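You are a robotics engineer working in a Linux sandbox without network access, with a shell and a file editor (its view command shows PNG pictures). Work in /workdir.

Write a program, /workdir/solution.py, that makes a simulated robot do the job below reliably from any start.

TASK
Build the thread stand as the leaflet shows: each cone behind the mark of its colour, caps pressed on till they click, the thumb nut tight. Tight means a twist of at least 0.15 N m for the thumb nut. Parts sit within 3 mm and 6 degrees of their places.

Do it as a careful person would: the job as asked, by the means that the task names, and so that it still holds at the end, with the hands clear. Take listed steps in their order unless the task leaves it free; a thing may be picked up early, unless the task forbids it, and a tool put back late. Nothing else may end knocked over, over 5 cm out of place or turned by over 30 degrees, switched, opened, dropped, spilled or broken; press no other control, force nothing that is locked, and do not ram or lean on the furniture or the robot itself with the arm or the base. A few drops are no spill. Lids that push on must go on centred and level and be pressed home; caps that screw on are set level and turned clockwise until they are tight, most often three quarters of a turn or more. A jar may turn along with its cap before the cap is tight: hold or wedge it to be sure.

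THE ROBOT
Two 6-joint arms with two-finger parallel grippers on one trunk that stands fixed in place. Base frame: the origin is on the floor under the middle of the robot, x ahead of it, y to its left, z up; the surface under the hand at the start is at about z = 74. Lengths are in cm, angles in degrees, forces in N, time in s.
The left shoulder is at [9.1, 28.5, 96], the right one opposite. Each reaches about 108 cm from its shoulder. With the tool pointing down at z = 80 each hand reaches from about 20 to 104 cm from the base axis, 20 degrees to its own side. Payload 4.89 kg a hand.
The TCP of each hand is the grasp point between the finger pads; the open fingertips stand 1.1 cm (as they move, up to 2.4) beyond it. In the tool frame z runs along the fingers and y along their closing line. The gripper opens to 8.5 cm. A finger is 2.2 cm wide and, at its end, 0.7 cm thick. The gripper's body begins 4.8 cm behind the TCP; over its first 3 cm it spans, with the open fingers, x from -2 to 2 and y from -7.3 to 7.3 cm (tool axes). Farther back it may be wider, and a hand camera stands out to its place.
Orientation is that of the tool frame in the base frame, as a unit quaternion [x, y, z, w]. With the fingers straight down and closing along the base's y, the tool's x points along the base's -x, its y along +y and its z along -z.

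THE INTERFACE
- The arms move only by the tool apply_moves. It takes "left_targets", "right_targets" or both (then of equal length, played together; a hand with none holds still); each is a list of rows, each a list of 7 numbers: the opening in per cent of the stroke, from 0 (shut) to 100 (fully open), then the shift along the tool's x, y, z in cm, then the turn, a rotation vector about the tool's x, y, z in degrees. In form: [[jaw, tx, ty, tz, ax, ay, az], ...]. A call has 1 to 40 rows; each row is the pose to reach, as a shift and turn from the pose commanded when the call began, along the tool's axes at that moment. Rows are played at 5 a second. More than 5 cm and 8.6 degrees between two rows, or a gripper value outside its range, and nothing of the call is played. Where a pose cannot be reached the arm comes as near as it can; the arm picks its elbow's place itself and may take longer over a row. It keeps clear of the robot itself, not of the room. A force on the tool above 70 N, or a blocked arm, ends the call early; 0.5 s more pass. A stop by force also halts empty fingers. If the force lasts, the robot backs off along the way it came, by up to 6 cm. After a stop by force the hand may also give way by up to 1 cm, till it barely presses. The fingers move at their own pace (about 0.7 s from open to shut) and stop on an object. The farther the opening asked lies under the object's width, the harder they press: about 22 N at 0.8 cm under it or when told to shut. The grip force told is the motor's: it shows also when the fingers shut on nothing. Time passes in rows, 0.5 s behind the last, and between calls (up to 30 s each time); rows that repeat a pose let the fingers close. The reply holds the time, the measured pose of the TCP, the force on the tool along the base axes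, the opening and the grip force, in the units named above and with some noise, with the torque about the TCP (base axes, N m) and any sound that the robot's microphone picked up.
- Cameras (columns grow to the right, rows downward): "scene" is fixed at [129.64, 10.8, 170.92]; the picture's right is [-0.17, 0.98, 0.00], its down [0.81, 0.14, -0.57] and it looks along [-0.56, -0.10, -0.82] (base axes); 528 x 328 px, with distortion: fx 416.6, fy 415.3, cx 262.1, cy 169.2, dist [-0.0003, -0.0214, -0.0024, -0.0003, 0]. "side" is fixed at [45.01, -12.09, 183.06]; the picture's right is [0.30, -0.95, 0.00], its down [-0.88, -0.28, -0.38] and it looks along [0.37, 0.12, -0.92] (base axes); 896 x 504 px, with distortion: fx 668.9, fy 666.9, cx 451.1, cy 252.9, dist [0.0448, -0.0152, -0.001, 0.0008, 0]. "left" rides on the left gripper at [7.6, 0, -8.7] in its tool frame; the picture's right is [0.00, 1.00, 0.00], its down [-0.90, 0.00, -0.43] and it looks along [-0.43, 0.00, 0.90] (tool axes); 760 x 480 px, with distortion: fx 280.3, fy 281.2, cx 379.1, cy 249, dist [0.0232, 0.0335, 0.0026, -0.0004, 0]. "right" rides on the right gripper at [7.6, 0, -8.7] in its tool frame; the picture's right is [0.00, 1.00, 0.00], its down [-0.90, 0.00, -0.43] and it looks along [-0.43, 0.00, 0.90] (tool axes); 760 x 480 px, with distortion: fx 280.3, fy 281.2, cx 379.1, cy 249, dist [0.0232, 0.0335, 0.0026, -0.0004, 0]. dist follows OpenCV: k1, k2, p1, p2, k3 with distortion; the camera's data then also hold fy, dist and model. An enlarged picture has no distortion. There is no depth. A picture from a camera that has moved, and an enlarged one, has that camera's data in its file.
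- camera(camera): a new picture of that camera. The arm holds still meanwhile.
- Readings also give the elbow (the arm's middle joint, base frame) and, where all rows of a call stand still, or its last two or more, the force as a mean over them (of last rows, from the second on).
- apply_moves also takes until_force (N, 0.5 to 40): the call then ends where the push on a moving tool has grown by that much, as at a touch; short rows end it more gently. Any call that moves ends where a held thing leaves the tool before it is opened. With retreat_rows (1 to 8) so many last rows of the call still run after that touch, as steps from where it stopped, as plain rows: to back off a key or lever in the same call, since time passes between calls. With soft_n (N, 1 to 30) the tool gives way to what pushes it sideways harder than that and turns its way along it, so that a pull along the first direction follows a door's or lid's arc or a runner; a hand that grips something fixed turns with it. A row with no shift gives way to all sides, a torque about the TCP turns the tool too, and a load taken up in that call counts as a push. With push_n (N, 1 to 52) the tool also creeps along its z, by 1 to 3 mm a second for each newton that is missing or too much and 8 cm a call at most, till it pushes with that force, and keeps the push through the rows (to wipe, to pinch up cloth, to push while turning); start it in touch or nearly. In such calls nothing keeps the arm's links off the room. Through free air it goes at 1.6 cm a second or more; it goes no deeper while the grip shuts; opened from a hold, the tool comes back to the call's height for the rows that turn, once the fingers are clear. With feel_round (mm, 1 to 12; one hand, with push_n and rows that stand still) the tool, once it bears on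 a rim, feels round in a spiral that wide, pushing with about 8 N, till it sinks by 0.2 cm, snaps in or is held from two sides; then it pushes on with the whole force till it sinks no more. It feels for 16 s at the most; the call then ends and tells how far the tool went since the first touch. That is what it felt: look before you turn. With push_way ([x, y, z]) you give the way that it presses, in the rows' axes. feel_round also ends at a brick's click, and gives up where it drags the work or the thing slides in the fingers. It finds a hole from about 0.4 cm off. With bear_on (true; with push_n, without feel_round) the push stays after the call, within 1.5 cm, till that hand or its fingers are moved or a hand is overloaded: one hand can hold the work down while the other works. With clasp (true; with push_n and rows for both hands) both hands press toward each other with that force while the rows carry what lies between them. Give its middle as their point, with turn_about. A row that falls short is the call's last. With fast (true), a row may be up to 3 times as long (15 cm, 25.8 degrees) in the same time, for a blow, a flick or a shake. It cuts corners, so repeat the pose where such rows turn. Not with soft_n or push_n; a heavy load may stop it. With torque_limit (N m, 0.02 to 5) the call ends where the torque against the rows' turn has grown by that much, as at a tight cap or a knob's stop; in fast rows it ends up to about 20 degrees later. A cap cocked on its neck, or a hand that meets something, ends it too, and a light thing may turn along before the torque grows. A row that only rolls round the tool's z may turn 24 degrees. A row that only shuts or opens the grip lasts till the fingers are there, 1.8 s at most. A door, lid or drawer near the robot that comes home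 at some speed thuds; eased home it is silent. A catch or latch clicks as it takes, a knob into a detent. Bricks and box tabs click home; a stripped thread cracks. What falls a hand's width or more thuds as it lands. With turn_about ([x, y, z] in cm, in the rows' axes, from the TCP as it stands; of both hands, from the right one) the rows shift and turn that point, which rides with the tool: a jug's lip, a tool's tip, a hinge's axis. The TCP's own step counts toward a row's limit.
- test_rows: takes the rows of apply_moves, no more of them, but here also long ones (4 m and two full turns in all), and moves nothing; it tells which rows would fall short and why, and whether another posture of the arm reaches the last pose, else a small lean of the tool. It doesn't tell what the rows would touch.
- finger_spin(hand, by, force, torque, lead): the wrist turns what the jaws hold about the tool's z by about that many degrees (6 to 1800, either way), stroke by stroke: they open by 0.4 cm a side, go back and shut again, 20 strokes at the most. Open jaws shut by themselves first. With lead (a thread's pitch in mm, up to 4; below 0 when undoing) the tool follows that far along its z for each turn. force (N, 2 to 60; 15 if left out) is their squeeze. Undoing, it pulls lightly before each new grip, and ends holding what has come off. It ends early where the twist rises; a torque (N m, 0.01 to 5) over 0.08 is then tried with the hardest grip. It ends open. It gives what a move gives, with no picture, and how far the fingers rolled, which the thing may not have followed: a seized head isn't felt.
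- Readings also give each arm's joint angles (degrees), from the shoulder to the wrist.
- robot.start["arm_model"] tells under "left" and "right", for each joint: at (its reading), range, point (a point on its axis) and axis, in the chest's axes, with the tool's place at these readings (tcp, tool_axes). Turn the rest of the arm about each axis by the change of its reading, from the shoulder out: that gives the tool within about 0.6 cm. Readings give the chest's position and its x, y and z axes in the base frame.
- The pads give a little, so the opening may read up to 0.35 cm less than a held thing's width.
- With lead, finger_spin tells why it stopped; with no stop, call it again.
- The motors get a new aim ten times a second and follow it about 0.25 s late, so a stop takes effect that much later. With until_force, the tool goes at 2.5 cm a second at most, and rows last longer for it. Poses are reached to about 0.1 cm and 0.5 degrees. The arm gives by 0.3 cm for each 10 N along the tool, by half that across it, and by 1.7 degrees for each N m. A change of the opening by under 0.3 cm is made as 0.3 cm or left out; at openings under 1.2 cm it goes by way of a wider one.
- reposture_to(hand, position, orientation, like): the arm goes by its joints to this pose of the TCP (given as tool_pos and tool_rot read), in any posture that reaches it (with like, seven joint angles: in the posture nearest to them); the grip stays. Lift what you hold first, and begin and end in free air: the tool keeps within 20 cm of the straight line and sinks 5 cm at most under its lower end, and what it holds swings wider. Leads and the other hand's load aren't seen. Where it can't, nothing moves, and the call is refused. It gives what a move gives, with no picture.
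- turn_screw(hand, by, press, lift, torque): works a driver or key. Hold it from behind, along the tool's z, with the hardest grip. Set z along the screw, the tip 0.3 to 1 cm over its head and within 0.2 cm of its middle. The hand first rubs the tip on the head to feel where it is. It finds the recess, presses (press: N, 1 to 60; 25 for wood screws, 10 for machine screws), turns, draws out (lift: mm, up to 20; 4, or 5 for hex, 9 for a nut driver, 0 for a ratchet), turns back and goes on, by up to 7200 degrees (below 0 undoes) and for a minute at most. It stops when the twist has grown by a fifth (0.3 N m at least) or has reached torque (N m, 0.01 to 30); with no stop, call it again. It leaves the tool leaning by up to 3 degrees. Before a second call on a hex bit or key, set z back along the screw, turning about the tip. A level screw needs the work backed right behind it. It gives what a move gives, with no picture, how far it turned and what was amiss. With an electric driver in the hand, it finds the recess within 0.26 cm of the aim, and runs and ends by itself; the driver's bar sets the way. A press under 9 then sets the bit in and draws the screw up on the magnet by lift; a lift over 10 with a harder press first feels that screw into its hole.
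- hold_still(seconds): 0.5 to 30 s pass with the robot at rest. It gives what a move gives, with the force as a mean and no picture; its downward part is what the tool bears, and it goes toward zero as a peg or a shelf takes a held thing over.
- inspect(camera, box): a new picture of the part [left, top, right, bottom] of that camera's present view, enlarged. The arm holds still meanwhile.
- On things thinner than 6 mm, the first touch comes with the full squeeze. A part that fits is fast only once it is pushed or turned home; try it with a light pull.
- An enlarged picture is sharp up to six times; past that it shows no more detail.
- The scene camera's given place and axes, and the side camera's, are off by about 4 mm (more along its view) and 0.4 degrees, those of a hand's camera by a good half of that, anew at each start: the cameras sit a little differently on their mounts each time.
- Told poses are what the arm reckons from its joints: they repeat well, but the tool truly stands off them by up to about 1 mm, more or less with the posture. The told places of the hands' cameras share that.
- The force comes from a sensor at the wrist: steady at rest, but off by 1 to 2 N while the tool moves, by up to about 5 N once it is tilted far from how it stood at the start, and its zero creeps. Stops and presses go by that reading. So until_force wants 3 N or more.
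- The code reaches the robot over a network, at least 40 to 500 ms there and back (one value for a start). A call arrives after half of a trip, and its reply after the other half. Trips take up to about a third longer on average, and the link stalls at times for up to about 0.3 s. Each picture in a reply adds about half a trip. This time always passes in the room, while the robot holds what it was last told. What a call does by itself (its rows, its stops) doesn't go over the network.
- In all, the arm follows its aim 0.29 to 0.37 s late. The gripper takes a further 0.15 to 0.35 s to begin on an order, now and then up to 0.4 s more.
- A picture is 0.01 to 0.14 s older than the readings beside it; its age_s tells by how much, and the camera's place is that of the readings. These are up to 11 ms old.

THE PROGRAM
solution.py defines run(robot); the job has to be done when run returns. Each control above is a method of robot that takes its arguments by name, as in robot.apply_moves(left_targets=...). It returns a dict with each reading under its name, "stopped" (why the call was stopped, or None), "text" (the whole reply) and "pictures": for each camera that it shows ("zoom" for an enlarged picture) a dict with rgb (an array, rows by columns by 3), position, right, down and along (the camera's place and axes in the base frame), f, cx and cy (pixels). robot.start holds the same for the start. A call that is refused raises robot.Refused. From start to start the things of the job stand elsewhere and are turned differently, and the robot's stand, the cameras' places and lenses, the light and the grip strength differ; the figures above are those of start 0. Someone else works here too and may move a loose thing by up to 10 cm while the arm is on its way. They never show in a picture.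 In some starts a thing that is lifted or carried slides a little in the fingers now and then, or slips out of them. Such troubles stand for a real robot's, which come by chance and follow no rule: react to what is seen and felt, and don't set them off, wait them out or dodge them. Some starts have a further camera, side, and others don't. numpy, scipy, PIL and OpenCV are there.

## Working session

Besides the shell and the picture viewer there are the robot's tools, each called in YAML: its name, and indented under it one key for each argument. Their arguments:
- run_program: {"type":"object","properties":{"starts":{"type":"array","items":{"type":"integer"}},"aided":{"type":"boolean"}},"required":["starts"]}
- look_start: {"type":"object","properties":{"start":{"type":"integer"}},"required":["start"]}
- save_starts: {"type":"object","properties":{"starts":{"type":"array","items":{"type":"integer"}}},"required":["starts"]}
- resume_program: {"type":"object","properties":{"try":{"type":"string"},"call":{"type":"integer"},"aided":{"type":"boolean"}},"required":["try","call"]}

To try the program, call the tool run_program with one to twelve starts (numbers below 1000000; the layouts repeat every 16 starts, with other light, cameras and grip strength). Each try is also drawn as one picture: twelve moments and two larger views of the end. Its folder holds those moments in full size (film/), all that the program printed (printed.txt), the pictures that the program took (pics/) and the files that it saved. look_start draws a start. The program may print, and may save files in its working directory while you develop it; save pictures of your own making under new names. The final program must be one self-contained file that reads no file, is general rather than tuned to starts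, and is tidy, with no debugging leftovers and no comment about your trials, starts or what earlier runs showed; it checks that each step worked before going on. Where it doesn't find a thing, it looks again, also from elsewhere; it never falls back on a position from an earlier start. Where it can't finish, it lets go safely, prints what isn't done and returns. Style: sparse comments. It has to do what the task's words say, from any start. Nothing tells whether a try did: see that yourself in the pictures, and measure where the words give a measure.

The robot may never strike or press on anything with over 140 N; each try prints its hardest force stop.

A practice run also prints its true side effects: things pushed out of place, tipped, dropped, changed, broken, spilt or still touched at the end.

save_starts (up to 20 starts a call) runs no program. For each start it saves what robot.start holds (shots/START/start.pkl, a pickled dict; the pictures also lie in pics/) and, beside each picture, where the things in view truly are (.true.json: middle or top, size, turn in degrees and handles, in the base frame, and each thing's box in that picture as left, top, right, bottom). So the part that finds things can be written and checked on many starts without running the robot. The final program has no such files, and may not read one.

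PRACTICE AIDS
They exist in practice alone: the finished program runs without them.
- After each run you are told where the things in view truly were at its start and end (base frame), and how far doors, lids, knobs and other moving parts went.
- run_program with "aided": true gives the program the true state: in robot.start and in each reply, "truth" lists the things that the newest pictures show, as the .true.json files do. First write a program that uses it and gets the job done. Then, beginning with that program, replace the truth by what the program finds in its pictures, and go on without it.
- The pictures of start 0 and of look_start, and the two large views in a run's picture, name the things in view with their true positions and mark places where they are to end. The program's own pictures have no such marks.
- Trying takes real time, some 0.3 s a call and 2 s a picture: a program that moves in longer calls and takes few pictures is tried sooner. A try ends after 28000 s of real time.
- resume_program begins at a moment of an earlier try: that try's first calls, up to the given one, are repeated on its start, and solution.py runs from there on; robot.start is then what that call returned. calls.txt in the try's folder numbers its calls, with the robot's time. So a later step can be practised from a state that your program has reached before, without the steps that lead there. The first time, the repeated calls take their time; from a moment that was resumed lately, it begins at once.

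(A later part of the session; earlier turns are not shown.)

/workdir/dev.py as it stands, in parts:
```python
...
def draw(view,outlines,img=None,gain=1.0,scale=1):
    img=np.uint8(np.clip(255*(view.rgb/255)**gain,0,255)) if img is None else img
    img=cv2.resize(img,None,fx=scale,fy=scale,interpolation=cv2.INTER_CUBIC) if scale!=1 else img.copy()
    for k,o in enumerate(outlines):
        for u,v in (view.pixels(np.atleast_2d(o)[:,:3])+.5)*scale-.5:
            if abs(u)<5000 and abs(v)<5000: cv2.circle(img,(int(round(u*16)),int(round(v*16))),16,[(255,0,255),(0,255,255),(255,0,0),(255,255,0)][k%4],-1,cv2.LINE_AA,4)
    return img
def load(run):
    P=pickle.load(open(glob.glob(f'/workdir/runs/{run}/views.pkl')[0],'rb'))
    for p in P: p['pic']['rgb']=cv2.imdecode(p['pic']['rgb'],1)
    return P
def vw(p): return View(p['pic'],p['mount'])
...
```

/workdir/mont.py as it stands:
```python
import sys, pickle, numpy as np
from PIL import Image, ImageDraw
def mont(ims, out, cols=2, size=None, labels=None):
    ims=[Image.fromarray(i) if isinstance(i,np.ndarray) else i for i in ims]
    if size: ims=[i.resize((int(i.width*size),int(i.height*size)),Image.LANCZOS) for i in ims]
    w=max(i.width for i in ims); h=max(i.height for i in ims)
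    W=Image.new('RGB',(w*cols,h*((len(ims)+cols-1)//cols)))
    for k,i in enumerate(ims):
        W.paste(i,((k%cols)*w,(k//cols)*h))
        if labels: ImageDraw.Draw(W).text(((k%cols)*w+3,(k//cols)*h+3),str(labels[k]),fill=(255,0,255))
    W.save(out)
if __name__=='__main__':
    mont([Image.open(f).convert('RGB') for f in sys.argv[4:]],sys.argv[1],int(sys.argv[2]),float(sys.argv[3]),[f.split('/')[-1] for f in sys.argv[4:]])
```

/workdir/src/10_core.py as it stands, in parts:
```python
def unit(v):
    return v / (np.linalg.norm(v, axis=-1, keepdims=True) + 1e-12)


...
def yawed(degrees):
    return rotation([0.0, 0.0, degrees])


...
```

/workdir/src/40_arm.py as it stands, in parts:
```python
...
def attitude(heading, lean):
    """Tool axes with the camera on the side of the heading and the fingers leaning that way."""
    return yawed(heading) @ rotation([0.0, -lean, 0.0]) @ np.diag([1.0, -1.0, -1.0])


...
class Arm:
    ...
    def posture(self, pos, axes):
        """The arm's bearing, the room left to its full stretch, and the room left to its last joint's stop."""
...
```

run_program:
  starts: [206,207]
  aided: true

```text
start 206: the program ran to its end; ended at 767 s after 318 calls; force stops 0; side effects: none; picture: runs/020_start206/film.png
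truly, at the start (base frame, cm): thread stand base middle [89.0, -6.0, 79.1], turned -90.0 degrees; cone cup middle [69.9, 21.0, 75.1], turned -95.0 degrees; cone holder middle [70.6, 28.8, 75.9], turned -95.0 degrees; yellow overlocker cone middle [87.9, -30.2, 77.9], turned -86.0 degrees; cone cup middle [80.1, 28.0, 75.1], turned -95.0 degrees; cone holder middle [79.4, 20.1, 75.9], turned -95.0 degrees; red overlocker cone middle [89.0, 19.3, 77.9], turned -95.0 degrees; cone cup middle [68.8, -31.7, 75.1], turned -86.0 degrees; cone holder middle [78.3, -31.0, 75.9], turned -86.0 degrees; green overlocker cone middle [89.1, -46.0, 77.9], turned -86.0 degrees; cone cup middle [78.9, -38.8, 75.1], turned -86.0 degrees; cone holder middle [69.4, -39.6, 75.9], turned -86.0 degrees; blue overlocker cone middle [90.4, 35.1, 77.9], turned -95.0 degrees; square mast middle [66.6, -5.5, 75.0], turned 44.0 degrees; thread guide middle [72.3, -5.2, 75.1], turned 95.0 degrees; cone cap middle [80.8, 35.9, 75.4], turned -95.0 degrees
truly, at the end (base frame, cm): thread stand base middle [89.1, -6.0, 79.1], turned -90.0 degrees; cone cup middle [69.6, 21.7, 75.1], turned -97.0 degrees; cone holder middle [88.8, 19.0, 75.9], turned 135.0 degrees; yellow overlocker cone middle [87.9, -30.2, 77.9], turned -86.0 degrees; cone cup middle [80.2, 8.4, 74.7], turned -121.0 degrees; cone holder middle [79.3, 20.5, 75.9], turned -97.0 degrees; red overlocker cone middle [69.8, -38.9, 77.9], turned -170.0 degrees; cone cup middle [68.8, -31.6, 75.1], turned -126.0 degrees; cone holder middle [78.6, -31.6, 75.9], turned -82.0 degrees; green overlocker cone middle [89.1, -46.0, 77.9], turned -86.0 degrees; cone cup middle [78.9, -38.8, 75.1], turned -86.0 degrees; cone holder middle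 [81.6, -14.4, 75.4], turned 92.0 degrees; blue overlocker cone middle [72.7, 30.4, 77.9], turned 47.0 degrees; square mast middle [67.4, -5.2, 75.0], turned 41.0 degrees; thread guide middle [72.5, -4.8, 75.1], turned 94.0 degrees; cone cap middle [81.0, 33.1, 75.4], turned -90.0 degrees
cup+ holder- cone+ cap+ holder+ cup+ nut+ cone+

start 207: the program ran to its end; ended at 633 s after 267 calls; force stops 0; side effects: none; picture: runs/020_start207/film.png
truly, at the start (base frame, cm): thread stand base middle [87.8, -1.1, 79.1], turned -91.0 degrees; cone cup middle [69.9, 25.2, 75.1], turned -89.0 degrees; cone holder middle [69.8, 33.1, 75.9], turned -89.0 degrees; yellow overlocker cone middle [89.7, -23.8, 77.9], turned -86.0 degrees; cone cup middle [79.4, 33.2, 75.1], turned -89.0 degrees; cone holder middle [79.5, 25.3, 75.9], turned -89.0 degrees; red overlocker cone middle [89.1, 25.5, 77.9], turned -89.0 degrees; cone cup middle [70.6, -25.0, 75.1], turned -86.0 degrees; cone holder middle [80.2, -24.4, 75.9], turned -86.0 degrees; green overlocker cone middle [90.8, -39.5, 77.9], turned -86.0 degrees; cone cup middle [80.7, -32.3, 75.1], turned -86.0 degrees; cone holder middle [71.1, -32.9, 75.9], turned -86.0 degrees; blue overlocker cone middle [88.9, 41.3, 77.9], turned -89.0 degrees; square mast middle [65.8, 1.2, 75.0], turned 41.0 degrees; thread guide middle [71.4, 1.3, 75.1], turned 93.0 degrees; cone cap middle [79.3, 41.1, 75.4], turned -89.0 degrees
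truly, at the end (base frame, cm): thread stand base middle [90.8, -1.1, 79.1], turned -92.0 degrees; cone cup middle [69.9, 25.2, 75.1], turned -89.0 degrees; cone holder middle [69.7, 33.2, 75.9], turned 168.0 degrees; yellow overlocker cone middle [91.3, -25.1, 77.9], turned -29.0 degrees; cone cup middle [80.7, 29.4, 75.1], turned -89.0 degrees; cone holder middle [79.5, 25.3, 75.9], turned -89.0 degrees; red overlocker cone middle [79.8, 1.9, 77.5], turned -107.0 degrees; cone cup middle [69.2, -24.6, 75.1], turned -81.0 degrees; cone holder middle [80.5, -24.5, 75.9], turned -86.0 degrees; green overlocker cone middle [82.0, -13.4, 76.2], turned -10.0 degrees; cone cup middle [80.8, -7.2, 74.7], turned -86.0 degrees; cone holder middle [80.8, -32.3, 75.9], turned 135.0 degrees; blue overlocker cone middle [88.9, 41.3, 77.9], turned -89.0 degrees; square mast middle [65.8, 1.2, 75.0], turned 42.0 degrees; thread guide middle [71.4, 1.3, 75.1], turned 93.0 degrees; cone cap middle [80.0, 12.2, 75.0], turned -106.0 degrees
cup+ holder+ cone+ cap+ holder+ cone- cup+ nut+ cone+
```

```bash
cd /workdir; for s in 206 207; do grep -E "^(=====|SAB|seek|near|regrasp|hover|RETR|FAIL|Trace|SETBACK)" runs/020_start$s/log.txt | grep -v "held thing left" | awk '!($1=="seek" && $3<0.3)' | cut -c1-150; echo; done
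```

```text
===== cup
SABOTAGE cup None [83.33 -1.75 86.56]
seek cup 0.76 [79.96  8.17 74.8 ] [0.08 0.04 1.  ]
near cup 0.77 [80.11  8.17 74.7 ] [0.01 0.12 0.99] 73.65
RETRIEVED cup [80.11  8.08 74.4 ] [('cone cup', 0)]
===== holder
SABOTAGE holder None [ 83.32 -17.02  86.5 ]
seek holder 0.89 [ 81.34 -13.84  75.52] [ 0.89  0.45 -0.05]
near holder 0.59 [ 81.29 -13.81  75.26] [ 0.88  0.47 -0.06] 73.86
regrasp left 340 80 (np.float64(29.387811197190146), np.float64(-14.637207640421105)) [80.21 28.05 74.36] (np.float64(-75.00000000000003), np.float64(
hover 0.59 [ 0.07 -0.03  0.05] [ 0.88  0.46 -0.1 ] 73.97
seek holder 0.87 [ 81.18 -13.96  75.54] [ 0.92  0.4  -0.05]
near holder 0.52 [ 80.98 -13.87  75.4 ] [-0.51  0.86 -0.06] 74.00
regrasp right 180 -40 (np.float64(-59.114982837155644), np.float64(53.38609910578996)) [ 69.33 -39.5   74.3 ] (np.float64(75.0), np.float64(-40.000000
hover 0.22 [-0.01 -0.05 -0.14] [-0.49  0.86 -0.12] 73.92
seek holder 0.86 [ 81.59 -14.36  75.55] [ 0.99  0.12 -0.02]
near holder 0.81 [ 81.53 -14.34  75.7 ] [ 0.99  0.11 -0.07] 74.31
regrasp right 340 140 (np.float64(7.9554587084866295), np.float64(47.704505844342506)) [ 69.33 -39.5   74.3 ] (np.float64(180.0), np.float64(45.000000
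FAILED the right arm did not get to its place
===== cone
SABOTAGE cone red [80.84  1.15 86.58]
seek cone 0.57 [82.49  4.9  77.82] [ 0.57 -0.75 -0.33]
near cone 0.59 [82.72  4.9  77.6 ] [ 0.55 -0.83 -0.05] 75.39
regrasp right 200 -60 (np.float64(122.38534717224209), np.float64(34.52753492497518)) [ 69.33 -39.5   74.3 ] (np.float64(75.0), np.float64(-50.0000000
hover 0.62 [-0.24  0.02 -0.07] [ 0.59 -0.81 -0.05] 75.34
seek cone 0.83 [ 69.78 -38.8   77.85] [-0.01 -0.01  1.  ]
near cone 0.91 [ 69.76 -38.81  77.59] [ 0.   -0.01  1.  ] 74.08
RETRIEVED cone [ 69.75 -38.79  74.4 ] [('red overlocker cone', 0)]
===== cap
SABOTAGE cap None [80.78 21.65 86.58]
seek cap 0.85 [80.91 32.79 75.61] [0.01 0.03 1.  ]
near cap 0.87 [80.9  32.86 75.36] [0.   0.01 1.  ] 74.34
RETRIEVED cap [80.89 32.85 74.4 ] [('cone cap', 0)]
===== holder
SABOTAGE holder None [80.74 13.04 86.55]
seek holder 0.86 [76.62 21.62 75.55] [-0.89  0.44 -0.1 ]
near holder 0.56 [76.68 21.6  75.52] [-0.89  0.44 -0.11] 74.19
regrasp left 0 70 (np.float64(153.63662839081962), np.float64(-26.14971343595646)) [89.09 19.36 74.28] (np.float64(-59.999999999999986), np.float64(70
hover 0.46 [ 0.15 -0.15 -0.02] [-0.89  0.44 -0.15] 74.12
seek holder 0.74 [89.31 18.84 75.82] [-0.02  0.02  1.  ]
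near holder 0.81 [89.29 18.83 75.93] [-0. -0.  1.] 74.42
RETRIEVED holder [89.29 18.84 74.4 ] [('cone holder', 0)]
===== cone
SABOTAGE cone green [ 81.16 -25.48  86.62]
===== cap
SABOTAGE cap None [ 80.82 -25.56  86.59]
===== cup
SABOTAGE cup None [ 80.08 -25.17  86.51]
seek cup 0.61 [ 76.52 -27.3   75.82] [ 0.01 -0.27  0.96]
near cup 0.75 [ 76.48 -27.33  75.64] [ 0.02 -0.25  0.97] 74.23
regrasp right 0 40 (np.float64(-89.72407489988099), np.float64(25.260359353006248)) [ 68.74 -31.62  74.32] (np.float64(-149.99999999999997), np.float6
hover 0.85 [-0.02 -0.01  0.04] [ 0.02 -0.23  0.97] 74.32
seek cup 0.59 [ 68.77 -31.63  75.24] [0.09 0.07 0.99]
near cup 0.89 [ 68.78 -31.56  75.  ] [-0.03 -0.04  1.  ] 74.16
RETRIEVED cup [ 68.8  -31.53  74.4 ] [('cone cup', 0)]
===== nut
SABOTAGE nut None [79.79 15.73 86.58]
seek nut 0.76 [71.89 33.72 74.96] [-0.03  0.01 -1.  ]
near nut 0.85 [71.96 33.63 74.76] [-0.01 -0.02 -1.  ] 73.93
regrasp left 130 140 (np.float64(-130.00214471785958), np.float64(-38.7539274573686)) [71.54 36.82 74.36] (np.float64(180.0), np.float64(45.0000000000
hover 0.46 [ 0.11  0.06 -0.1 ] [ 0.01 -0.02 -1.  ] 73.83
seek nut 0.87 [72.12 37.01 75.51] [-1.    0.    0.02]
near nut 0.72 [72.12 36.81 75.77] [-1.   -0.    0.05] 74.36
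regrasp left 0 50 (np.float64(-179.72954437410777), np.float64(-37.238105705599395)) [71.54 36.82 74.36] (np.float64(29.999999999999996), np.float64(5
hover 0.85 [ 0.05 -0.06 -0.06] [-1.    0.02 -0.  ] 74.32
seek nut 0.80 [71.3  36.91 74.94] [ 0.31 -0.05  0.95]
near nut 0.77 [71.56 36.86 75.27] [-0.   -0.01 -1.  ] 74.46
regrasp left 90 140 (np.float64(-90.00041069506823), np.float64(-39.562591763516146)) [71.54 36.82 74.36] (np.float64(180.0), np.float64(45.0000000000
hover 0.32 [-0.01 -0.04 -0.05] [-0.   -0.03 -1.  ] 74.38
seek nut 0.79 [71.76 37.3  75.47] [ 1.   -0.01 -0.  ]
near nut 0.80 [71.8  37.32 75.36] [1.   0.01 0.03] 73.97
regrasp left 180 -50 (np.float64(-179.30218000730073), np.float64(38.525393522342824)) [71.54 36.82 74.36] (np.float64(29.999999999999996), np.float64
hover 0.60 [-0.2  -0.06  0.05] [ 1.    0.   -0.04] 74.00
seek nut 0.78 [71.67 37.05 74.94] [ 0.29 -0.03  0.95]
near nut 0.90 [71.93 37.03 74.88] [-0.07 -0.    1.  ] 74.03
RETRIEVED nut [71.99 37.03 74.4 ] []
===== cone
SABOTAGE cone blue [70.89 26.85 86.54]
seek cone 0.88 [72.77 30.46 77.87] [0. 0. 1.]
near cone 0.79 [72.81 30.47 77.79] [-0.02 -0.01  1.  ] 74.24
RETRIEVED cone [72.87 30.5  74.4 ] [('blue overlocker cone', 0)]

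===== cup
SABOTAGE cup None [82.18 -4.89 86.5 ]
seek cup 0.83 [80.97 -7.24 74.83] [ 0.   -0.03  1.  ]
near cup 0.86 [80.95 -7.2  74.68] [-0.01  0.01  1.  ] 73.94
RETRIEVED cup [80.95 -7.21 74.4 ] [('cone cup', 0)]
===== holder
SABOTAGE holder None [82.4  10.4  86.63]
seek holder 0.44 [75.92  7.84 76.76] [-0.56 -0.06  0.82]
near holder 0.75 [75.73  7.9  76.6 ] [-0.4  -0.02  0.91] 74.62
regrasp left 180 40 (np.float64(0.45508180983478563), np.float64(63.7882702761215)) [69.74 33.1  74.29] (np.float64(15.000000000000002), np.float64(39
hover 0.74 [-0.18 -0.09 -0.09] [-0.42 -0.02  0.91] 74.51
seek holder 0.78 [69.7  33.28 75.66] [0.   0.02 1.  ]
near holder 0.66 [69.73 33.24 75.88] [-0. -0.  1.] 74.37
RETRIEVED holder [69.73 33.24 74.4 ] [('cone holder', 0)]
===== cone
SABOTAGE cone yellow [ 74.27 -26.91  86.62]
seek cone 0.54 [ 80.88 -29.9   76.55] [ 0.9  -0.43 -0.07]
near cone 0.61 [ 80.86 -29.86  76.66] [ 0.89 -0.45 -0.09] 74.48
regrasp right 0 80 (np.float64(-26.74955427651409), np.float64(-14.96440055658386)) [ 89.79 -23.73  74.35] (np.float64(59.99999999999999), np.float64(
hover 0.74 [-0.16 -0.07 -0.19] [ 0.9  -0.43 -0.09] 74.29
seek cone 0.89 [ 91.42 -25.14  77.8 ] [-0.01 -0.01  1.  ]
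near cone 0.98 [ 91.37 -25.14  77.76] [-0.01 -0.    1.  ] 74.24
RETRIEVED cone [ 91.41 -25.13  74.4 ] [('yellow overlocker cone', 0)]
===== cap
SABOTAGE cap None [82.36  3.2  86.62]
seek cap 0.72 [80.22 11.94 74.47] [ 0.07 -0.05 -1.  ]
near cap 0.91 [79.99 12.23 74.95] [-0.    0.01  1.  ] 73.94
RETRIEVED cap [79.99 12.23 74.4 ] [('cone cap', 0)]
===== holder
SABOTAGE holder None [ 79.61 -12.43  86.62]
seek holder 0.74 [ 69.37 -33.01  75.43] [-0.51  0.85 -0.15]
near holder 0.55 [ 69.29 -32.93  75.23] [-0.79 -0.6  -0.06] 73.82
regrasp right 0 70 (np.float64(-142.7187068112502), np.float64(-23.458846002251715)) [ 80.77 -32.25  74.4 ] (np.float64(45.00000000000001), np.float64
hover 0.26 [ 0.02  0.13 -0.04] [-0.75 -0.62 -0.21] 73.74
seek holder 0.77 [ 80.42 -32.51  75.57] [ 0.83 -0.56 -0.08]
near holder 0.77 [ 80.38 -32.52  75.45] [ 0.81 -0.57 -0.1 ] 74.12
regrasp right 0 80 (np.float64(-34.99418021591042), np.float64(-15.93289933464881)) [ 80.77 -32.25  74.4 ] (np.float64(45.00000000000001), np.float64(
hover 0.78 [-0.   -0.05  0.26] [ 0.81 -0.57 -0.11] 74.37
seek holder 0.58 [ 80.85 -32.29  75.78] [-0.05 -0.03  1.  ]
near holder 0.85 [ 80.89 -32.33  75.98] [-0.01  0.    1.  ] 74.47
RETRIEVED holder [ 80.9  -32.34  74.4 ] [('cone holder', 0)]
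===== cone
SABOTAGE cone green [ 79.44 -12.39  86.57]
seek cone 0.52 [ 81.91 -13.59  79.14] [0.03 0.94 0.33]
near cone 0.32 [ 81.67 -12.71  78.87] [ 0.99 -0.03  0.16] 75.95
seek cone 0.50 [ 82.75 -12.74  78.29] [ 0.09  0.99 -0.11]
near cone 0.39 [ 83.04 -13.87  79.47] [ 0.18 -0.25 -0.95] 75.81
seek cone 0.57 [ 81.82 -12.88  77.39] [ 0.23  0.96 -0.18]
near cone 0.37 [ 83.04 -14.06  78.56] [ 0.22 -0.24 -0.95] 74.90
seek cone 0.31 [ 81.58 -14.21  78.07] [ 0.24  0.97 -0.1 ]
FAILED no cone could be found and stood up
===== cap
SABOTAGE cap None [ 79.59 -20.56  86.53]
===== cup
SABOTAGE cup None [80.   17.96 86.55]
seek cup 0.81 [80.71 29.55 74.84] [ 0.   -0.03  1.  ]
near cup 0.89 [80.73 29.45 75.03] [-0.01  0.01  1.  ] 74.29
RETRIEVED cup [80.74 29.44 74.4 ] [('cone cup', 0)]
===== nut
SABOTAGE nut None [78.89 20.63 86.51]
seek nut 0.75 [75.41 29.87 74.5 ] [ 0.13 -0.24  0.96]
near nut 0.75 [75.56 29.57 74.82] [-0.06 -0.04  1.  ] 73.96
RETRIEVED nut [75.62 29.6  74.4 ] []
===== cone
SABOTAGE cone red [82.38  3.15 86.6 ]
seek cone 0.83 [79.86  1.93 77.61] [ 0.01 -0.01  1.  ]
near cone 1.00 [79.85  1.96 77.45] [ 0.01 -0.    1.  ] 73.94
RETRIEVED cone [79.83  1.97 74.4 ] [('red overlocker cone', 0)]
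```

```bash
cd /workdir && cat > sk.py <<'EOF'
from dev import *
import re
def seeks(run):
    """(picture index, log line) for near/hover lines"""
    out=[]; last=None
    for l in open(glob.glob(f'runs/{run}/log.txt')[0]):
        m=re.match(r'\s+PIC (\d+)',l)
        if m: last=int(m[1])
        if l.startswith(('near','hover')): out.append((last,l.strip()))
    return out
if __name__=='__main__':
    ims=[];lab=[]
    for run,sel in (('020_start206',(1,3,5,15,17,19,21,23)),('020_start207',(7,8,12,13))):
        P=load(run); S=seeks(run)
        for j in sel:
            if j<len(S): ims.append(draw(vw(P[S[j][0]]),[],gain=.7)); lab.append(f'{j} {S[j][0]} '+S[j][1][:70])
    mont(ims,'o.png',3,.7,lab)
EOF
python3 sk.py; grep -B12 "FAILED the right" runs/020_start206/log.txt | cut -c1-230 | tail -8
```

```text
seek holder 0.86 [ 81.59 -14.36  75.55] [ 0.99  0.12 -0.02]
  . 158.00 r _sd<move<overlook [ 76.53 -14.05  89.14] [-4.2 14.9] g 8.52 F [ 0.1 -0.2  0.3] T 0.03 q7 -163.60
  PIC 18 right overlook
near holder 0.81 [ 81.53 -14.34  75.7 ] [ 0.99  0.11 -0.07] 74.31
regrasp right 340 140 (np.float64(7.9554587084866295), np.float64(47.704505844342506)) [ 69.33 -39.5   74.3 ] (np.float64(180.0), np.float64(45.00000000000001))
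  . 160.90 r _sd<move<stand_up [ 79.07 -13.79  90.8 ] [ 4.1 32.3] g 4.23 F [-0.2 -0.4 -0.4] T 0.06 q7 -175.40 right hand out of reach, approached as far as the arm can: row 5 (row 5: joint 6 at its end (1 is at the shoulder); shor
  . 161.80 r _sd<move<stand_up [ 79.2  -13.52  91.01] [ 3.9 33.9] g 4.23 F [ 0.6 -0.4 -0.1] T 0.03 q7 -175.50 right hand out of reach, approached as far as the arm can: row 1 (row 1: joint 6 at its end (1 is at the shoulder); shor
FAILED the right arm did not get to its place
```

View /workdir/o.png

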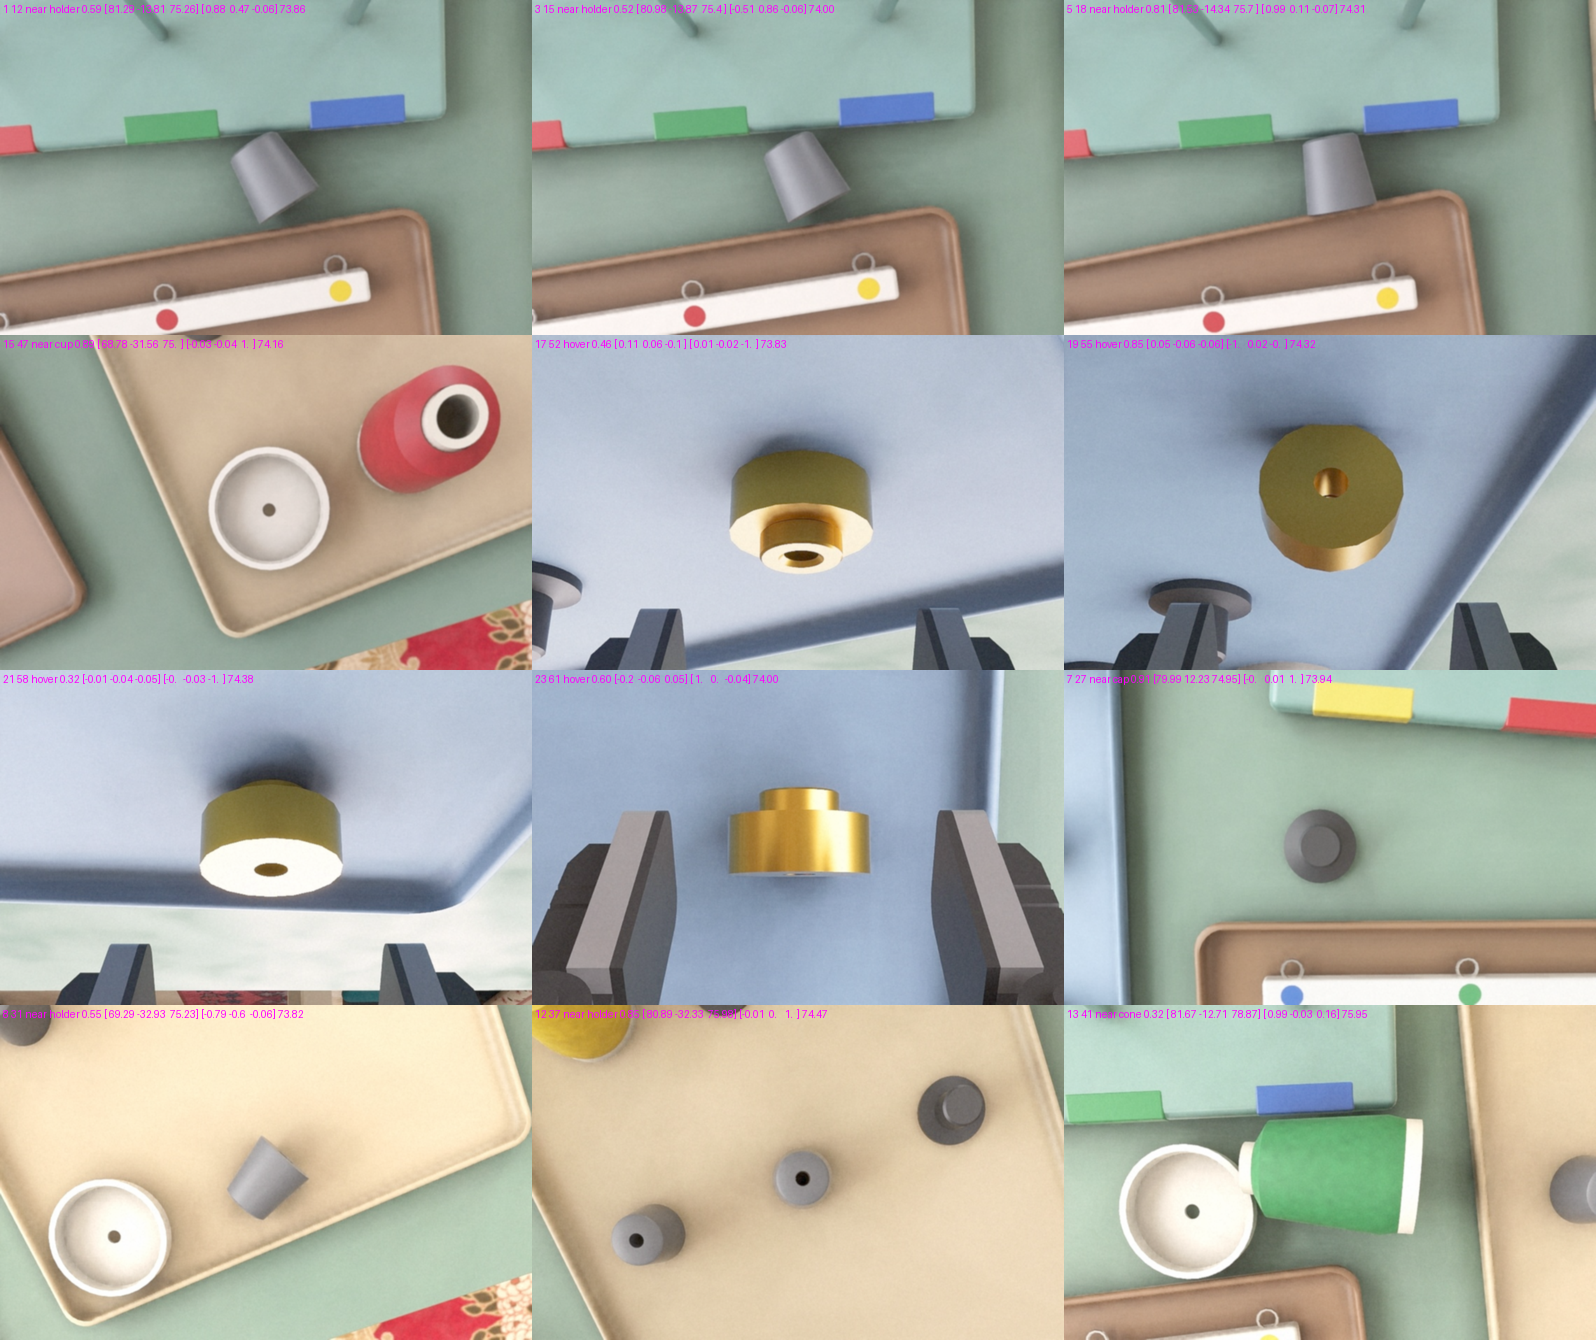

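```bash
cd /workdir && grep -A9 -m1 "^hover" runs/020_start206/log.txt | cut -c1-170; python3 - <<'EOF'
from dev import *
P=load('020_start207'); last=None
for i,p in enumerate(P):
    T=p['truth']; T=T['things'] if isinstance(T,dict) else T
    b=[t['centre'] for t in T if 'base' in t['name']]
    if b and b[0]!=last: print(i,p['who'],p['call'],b[0]); last=b[0]
import re
a=Arm.__new__(Arm)
for side,out in (('r',-1),('l',1)):
    a.outward=out; a.root=np.array([9.1,28.5*out,96.]); n=0
    for l in open('runs/020_start206/log.txt'):
        m=re.match(r'  \. \S+ (\w) \S+ \[(.*?)\] \[(.*?)\] .* q7 (\S+)',l)
        if m and m[1]==side:
            n+=1
            if n%22: continue
            pos=np.array(m[2].split(),float); ax=attitude(*map(float,m[3].split()))
            b=a.posture(pos,ax)[0]; link=unit(np.cross(ax[:,2],yawed(b)[:,1]))
            print(side,m[3],m[4],round(np.degrees(np.arctan2(link@ax[:,1],-link@ax[:,0])),1))
EOF
grep -B3 -A3 "SABOTAGE cone green" runs/020_start207/log.txt | cut -c1-200
```

```text
hover 0.59 [ 0.07 -0.03  0.05] [ 0.88  0.46 -0.1 ] 73.97
  . 112.10 l _sd<move<settle [ 81.79 -11.57  80.48] [ 29.8 -16.9] g 4.17 F [-0.1 -0.6  0.7] T 0.03 q7 -131.30
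  . 114.40 l _sd<probe<stand_up [ 82.51 -12.49  77.2 ] [ 29.8 -16.9] g 4.17 F [-0.2 -0.4  1. ] T 0.02 q7 -130.90
  . 116.70 l _sd<grip<take [ 82.6  -12.56  77.52] [ 29.9 -17. ] g 2.25 F [ 1.  -1.4  4. ] T 0.04 q7 -130.90
  . 118.90 l _sd<grip<take [ 82.6  -12.56  77.52] [ 29.9 -17. ] g 4.23 F [ 0.1 -0.6  0.4] T 0.01 q7 -130.90
  . 121.00 l _sd<move<rise [ 82.48 -12.59  88.55] [ 30. -17.] g 4.23 F [ 0.3 -0.4 -0.1] T 0.00 q7 -130.80
  . 125.50 l _sd<move<park [ 54.17  48.05 104.  ] [34.7 15.1] g 4.23 F [ 0.  -0.7  0.5] T 0.00 q7 -167.00
  . 128.60 r _sd<move<overlook [ 76.36 -13.51  96.94] [-3.9 15.1] g 8.52 F [-0.3 -0.2  0. ] T 0.02 q7 -163.20
  PIC 14 right overlook
seek holder 0.87 [ 81.18 -13.96  75.54] [ 0.92  0.4  -0.05]
0 calibrate 1 [87.8, -1.1, 79.1]
7 overlook 26 [90.8, -1.1, 79.1]
r -4.  15.1 -163.30 -174.4
r  75.1 -50.  121.70 105.7
r -27.8  39.9 -166.20 -177.2
r -34.7  15.3 -167.20 174.8
l  30. -17. -130.80 134.8
l  7.3 40.  -167.80 178.0
l -60.2  70.3 137.00 -113.5
l -130.4  -38.7 50.50 -36.0
l 22.2 15.  -162.60 177.4
l  30.1 -40.1 -166.20 173.8
  . 443.40 r _sd<grip<take [ 90.63 -39.29  80.34] [-20.3  39.8] g 4.28 F [-1.2  0.7 -1. ] T 0.00 q7 -167.60 hardest press of base, trunk or arm so far: 79 N stops so far: 1
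  . 445.90 r _sd<move<rise [ 90.62 -39.2   92.6 ] [-20.4  39.8] g 4.28 F [-1.4  0.5 -2.1] T 0.03 q7 -167.60 hardest press of base, trunk or arm so far: 79 N stops so far: 1
  . 448.90 r _sd<move<carry [ 78.84 -12.38  92.57] [-0.  39.7] g 4.84 F [-1.2  0.5 -0.8] T -0.04 q7 -168.20 heard: thud hardest press of base, trunk or arm so far: 79 N stops so far: 1
SABOTAGE cone green [ 79.44 -12.39  86.57]
  . 450.50 r _sd<move<carry [ 78.83 -12.4   92.59] [ 0.1 39.7] g 3.24 F [-1.6  0.6 -0.9] T -0.03 q7 -168.20 hardest press of base, trunk or arm so far: 79 N stops so far: 1
SETBACK the right arm was stopped: the held thing left the tool
  . 453.90 r _sd<move<park [ 53.95 -48.11 103.81] [-35.   14.9] g 3.24 F [-0.4  0.4 -0.1] T 0.00 q7 -167.10 hardest press of base, trunk or arm so far: 79 N stops so far: 1
```

```bash
cd /workdir; grep -n -m1 "hardest press" runs/020_start207/log.txt | cut -c1-60; sed -n 1,42p runs/020_start207/log.txt | cut -c1-260 | grep -v "PIC"; grep -l "hardest press" runs/0*/log.txt
```

```text
119:  . 224.60 r _sd<probe<stand_up [ 89.26 -25.13  86.97] [
  . 0.00 l __init__<__init__<run [ 60.66  44.23 107.8 ] [179.9   0. ] g 8.52 F [0. 0. 0.] T 0.00 q7 -16.60
  . 0.00 r __init__<__init__<run [ 54.53 -12.97 107.7 ] [179.9  -0.1] g 8.52 F [0. 0. 0.] T 0.00 q7 17.30
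  . 6.00 l _sd<move<park [ 53.94  48.01 104.01] [35.  15.2] g 8.52 F [-0.2  0.3 -0.2] T -0.02 q7 -166.90
  . 10.80 r _sd<move<park [ 53.99 -47.97 104.05] [-35.   15.2] g 8.52 F [-0.1  0.8 -0.8] T -0.01 q7 -166.80
  . 14.30 r _sd<move<overlook [78.95 -6.   98.95] [ 0.7 14.7] g 8.52 F [ 0.1 -0.1 -0.5] T 0.02 q7 -163.20
  . 17.40 r _sd<move<overlook [ 72.2  -32.21 102.24] [-18.9  15.2] g 8.52 F [-0.2  0.7 -0.4] T -0.02 q7 -163.20
  . 20.30 r _sd<move<park [ 53.97 -47.92 104.19] [-35.2  15.3] g 8.52 F [ 0.2  0.4 -0.6] T -0.02 q7 -166.40
  . 22.70 l _sd<move<overlook [ 73.02  30.59 102.19] [17.9 15. ] g 8.52 F [-0.4  1.1 -0.3] T -0.03 q7 -162.80
===== cup
  . 26.20 l _sd<move<park [ 54.    48.03 104.05] [34.9 14.6] g 8.52 F [-0.1  0.4  0. ] T -0.02 q7 -167.10
  . 28.80 r _sd<move<overlook [ 76.07 -30.72  96.14] [-17.8  14.8] g 8.52 F [-0.6  0.1 -0.4] T -0.01 q7 -162.90
  . 31.50 r _sd<move<pick [ 80.43 -32.17  89.13] [-12.3  39.9] g 6.91 F [-1.1  0.3 -1.3] T 0.02 q7 -170.80
  . 36.50 r _sd<probe<pick [ 80.42 -32.18  79.42] [-12.3  39.9] g 6.91 F [-1.1  0.6 -1.3] T -0.02 q7 -170.80
  . 38.00 r _sd<move<settle [ 80.41 -32.2   79.02] [-12.3  39.9] g 6.91 F [-0.9  0.5 -1.2] T -0.01 q7 -170.80
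  . 40.00 r _sd<probe<pick [ 80.36 -32.16  76.82] [-12.3  39.9] g 6.91 F [-0.9  0.6 -1.1] T -0.01 q7 -170.80
  . 42.20 r _sd<grip<take [ 80.36 -32.17  76.83] [-12.3  40. ] g 5.56 F [-1.2  0.5 -1.3] T 0.01 q7 -170.60
  . 44.60 r _sd<move<rise [ 80.36 -32.07  89.05] [-12.3  40. ] g 5.56 F [-1.   0.7 -2.1] T -0.04 q7 -170.50
  . 48.00 r _sd<move<carry [81.76 -4.89 88.93] [ 0.3 39.9] g 6.28 F [-1.3  0.7 -1.4] T -0.07 q7 -164.10 heard: thud
SABOTAGE cup None [82.18 -4.89 86.5 ]
  . 49.60 r _sd<move<carry [81.76 -4.9  88.92] [ 0.3 39.9] g 4.68 F [-1.2  0.6 -1.4] T -0.03 q7 -164.10
SETBACK the right arm was stopped: the held thing left the tool
  . 53.40 r _sd<move<park [ 53.96 -47.87 104.1 ] [-34.9  15.2] g 4.68 F [-0.5 -0.1 -0.7] T 0.04 q7 -166.70
  . 57.00 r _sd<move<overlook [77.23 -5.09 96.83] [ 1.9 15.1] g 8.47 F [-0.4 -0.1 -0.3] T -0.01 q7 -163.30
seek cup 0.83 [80.97 -7.24 74.83] [ 0.   -0.03  1.  ]
  . 62.10 r _sd<move<overlook [76.03 -7.35 89.19] [ 0.3 14.7] g 8.47 F [-0.4  0.3 -0.1] T -0.02 q7 -163.00
near cup 0.86 [80.95 -7.2  74.68] [-0.01  0.01  1.  ] 73.94
RETRIEVED cup [80.95 -7.21 74.4 ] [('cone cup', 0)]
===== holder
  . 66.90 r _sd<move<park [ 53.94 -47.96 103.99] [-34.7  15.3] g 8.47 F [-0.5  0.2 -0.8] T 0.01 q7 -167.10
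  . 69.10 l _sd<move<overlook [65.07 31.47 96.1 ] [19.3 15.3] g 8.52 F [-0.6  1.6  0.2] T -0.06 q7 -162.10
  . 71.80 l _sd<move<pick [69.09 32.98 90.57] [16.1 39.9] g 4.24 F [-0.9  2.6  0.6] T -0.22 q7 -167.70
  . 76.60 l _sd<probe<pick [69.11 32.98 81.35] [16.  39.9] g 4.24 F [-0.5  2.2  0.4] T -0.18 q7 -167.70
runs/020_start206/log.txt
runs/020_start207/log.txt
```

```bash
cd /workdir && sed -n 117,121p runs/020_start207/log.txt | cut -c1-420; grep -m1 -B2 -A1 "hardest press" runs/020_start206/log.txt | cut -c1-420; python3 - <<'EOF'
from dev import *
P=load('020_start207')
for i,p in enumerate(P[:8]):
    T=p['truth']; T=T['things'] if isinstance(T,dict) else T
    print(i,p['who'],p['call'],[t['centre'] for t in T if 'base' in t['name']])
S=pickle.load(open('shots/0/start.pkl','rb')); m=S['arm_model']['right']
print({k:np.round(v,1).tolist() for k,v in m.items()})
EOF
```

```text
  . 214.50 r _sd<move<stand_up [ 72.07 -30.02  92.16] [171.4  41.6] g 4.20 F [ 0.2 -0.6  1.2] T -0.06 q7 4.40
  . 219.70 r _sd<move<stand_up [ 88.91 -25.3   92.15] [60.  80.2] g 4.20 F [-1.   0.1  1. ] T -0.16 q7 149.20
  . 224.60 r _sd<probe<stand_up [ 89.26 -25.13  86.97] [59.9 80.2] g 4.20 F [-0.7  0.3  0.9] T -0.15 q7 149.30 the right forearm leant on something, up to 80 N hardest press of base, trunk or arm so far: 79 N stops so far: 1 stopped in row 18 (right hand): the arm was blocked (forearm on something outside); the commanded pose is now the measured one
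  . 226.40 r _sd<grip<stand_up [ 89.26 -25.13  86.94] [59.9 80.2] g 6.48 F [-1.   0.4  0.6] T -0.22 q7 149.40 hardest press of base, trunk or arm so far: 79 N stops so far: 1
  . 228.00 r _sd<move<stand_up [ 89.26 -25.14  92.19] [59.9 80.2] g 6.48 F [-0.8  0.3  0.6] T -0.14 q7 149.30 hardest press of base, trunk or arm so far: 79 N stops so far: 1
  . 340.60 l _sd<move<stand_up [74.98 22.33 92.06] [153.7 -28.5] g 2.73 F [ 1.2 -0.9 -1.1] T 0.05 q7 -22.50
  . 346.20 l _sd<move<stand_up [88.15 20.94 92.14] [-60.2  70.3] g 2.73 F [ 1.  -0.7 -0.2] T 0.02 q7 137.00
  . 353.40 l _sd<probe<stand_up [88.38 20.52 80.6 ] [-60.1  70.5] g 2.73 F [ 1.3 -1.3 -1. ] T 0.01 q7 137.60 the left forearm leant on something, up to 64 N hardest press of base, trunk or arm so far: 63 N stops so far: 1 stopped in row 30 (left hand): the arm was blocked (forearm on something outside); the commanded pose is now the measured one
  . 355.10 l _sd<grip<stand_up [88.38 20.51 80.61] [-60.   70.5] g 4.80 F [ 1.4 -1.6 -0.4] T 0.05 q7 137.60 hardest press of base, trunk or arm so far: 63 N stops so far: 1
0 calibrate 1 [[87.8, -1.1, 79.1]]
1 calibrate 2 [[87.8, -1.1, 79.1]]
2 overlook 6 [[87.8, -1.1, 79.1]]
3 overlook 8 [[87.8, -1.1, 79.1]]
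4 overlook 11 [[87.8, -1.1, 79.1]]
5 overlook 14 [[87.8, -1.1, 79.1]]
6 pick 17 [[87.8, -1.1, 79.1]]
7 overlook 26 [[90.8, -1.1, 79.1]]Traceback (most recent call last):
  File "<stdin>", line 7, in <module>
    return _wrapfunc(a, 'round', decimals=decimals, out=out)
    return _wrapit(obj, method, *args, **kwds)
    result = getattr(arr, method)(*args, **kwds)
numpy._core._exceptions._UFuncOutputCastingError: Cannot cast ufunc 'multiply' output from dtype('float64') to dtype('bool') with casting rule 'same_kind'
```

```bash
cd /workdir && python3 - <<'EOF'
from dev import *
import re
S=pickle.load(open('shots/0/start.pkl','rb')); m=S['arm_model']['right']
print(np.round(m['point'],1).tolist(), np.round(m['axis'],2).tolist(), m['range'])
def mk(side):
    a=Arm.__new__(Arm); a.outward=1 if side=='left' else -1; a.root=np.array(S['chest position'])+S['arm_model'][side]['point'][0]; return a
for side,pos,h,l in (('right',(89.26,-25.13,86.97),59.9,80.2),('left',(88.38,20.52,80.6),-60.1,70.5),('left',(69.1,33,76.8),16,40),('left',(69.1,33,76.8),100,40),('right',(69.8,-38.8,79),75,-50)):
    a=mk(side); pos=np.array(pos); ax=attitude(h,l); b=a.posture(pos,ax)[0]; across=yawed(b)[:,1]
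    link=unit(np.cross(ax[:,2],across)); w=pos-24.2*ax[:,2]; print(side,round(b),w,w-10*link,w-10*link+a.outward*-13.4*across*-1)
for side in ('right','left'):
    a=mk(side); n=0
    for l in open('runs/020_start206/log.txt'):
        m=re.match(r'  \. \S+ (\w) \S+ \[(.*?)\] \[(.*?)\] .* q7 (\S+)',l)
        if m and m[1]==side[0]:
            n+=1
            if n%25: continue
            pos=np.array(m[2].split(),float); ax=attitude(*map(float,m[3].split()))
            b=a.posture(pos,ax)[0]; link=unit(np.cross(ax[:,2],yawed(b)[:,1]))
            print(side,m[3],m[4],round(np.degrees(np.arctan2(link@ax[:,1],-link@ax[:,0])),1))
EOF
```

```text
[[6.0, -42.0, 0.0], [2.6, -28.6, 0.0], [2.6, -28.6, 0.0], [15.2, -38.9, 41.4], [53.1, -29.2, 39.6], [49.9, -16.9, 39.6], [59.6, -14.4, 29.6]] [[0.0, 0.0, 1.0], [-0.25, 0.97, 0.0], [0.0, 0.0, 0.0], [-0.25, 0.97, 0.0], [0.25, -0.97, 0.0], [-0.97, -0.25, 0.0], [-0.0, 0.0, -1.0]] [[-170.0, 170.0], [-95.0, 112.0], [0.0, 0.0], [2.0, 164.0], [-66.0, 273.0], [-170.0, 170.0], [-175.0, 175.0]]
right -14 [ 77.301 -45.761  91.089] [ 72.202 -44.505  82.579] [ 68.995 -57.515  82.579]
left 9 [77.009 40.296 88.678] [69.981 39.121 81.662] [67.771 52.337 81.662]
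left 0 [54.147 28.712 95.338] [46.365 28.696 89.058] [46.337 42.096 89.058]
left -9 [71.801 17.681 95.338] [62.29  19.235 98.008] [64.451 32.46  98.008]
right 6 [ 74.598 -20.893  94.555] [ 65.479 -21.906  98.533] [ 66.958 -35.224  98.533]
right -59.4  53.2 -96.60 -96.5
right -34.4  15.1 -167.60 -167.6
right -27.5  39.8 -166.60 -166.7
right -150.    40.1 -20.60 -20.6
left  7.7 40.1 -166.50 166.7
left 11.6 40.4 -168.40 168.4
left 19.9 40.1 -166.80 166.9
left -179.5  -37.4 -7.10 7.2
left -179.4   38.7 -4.70 4.4
```

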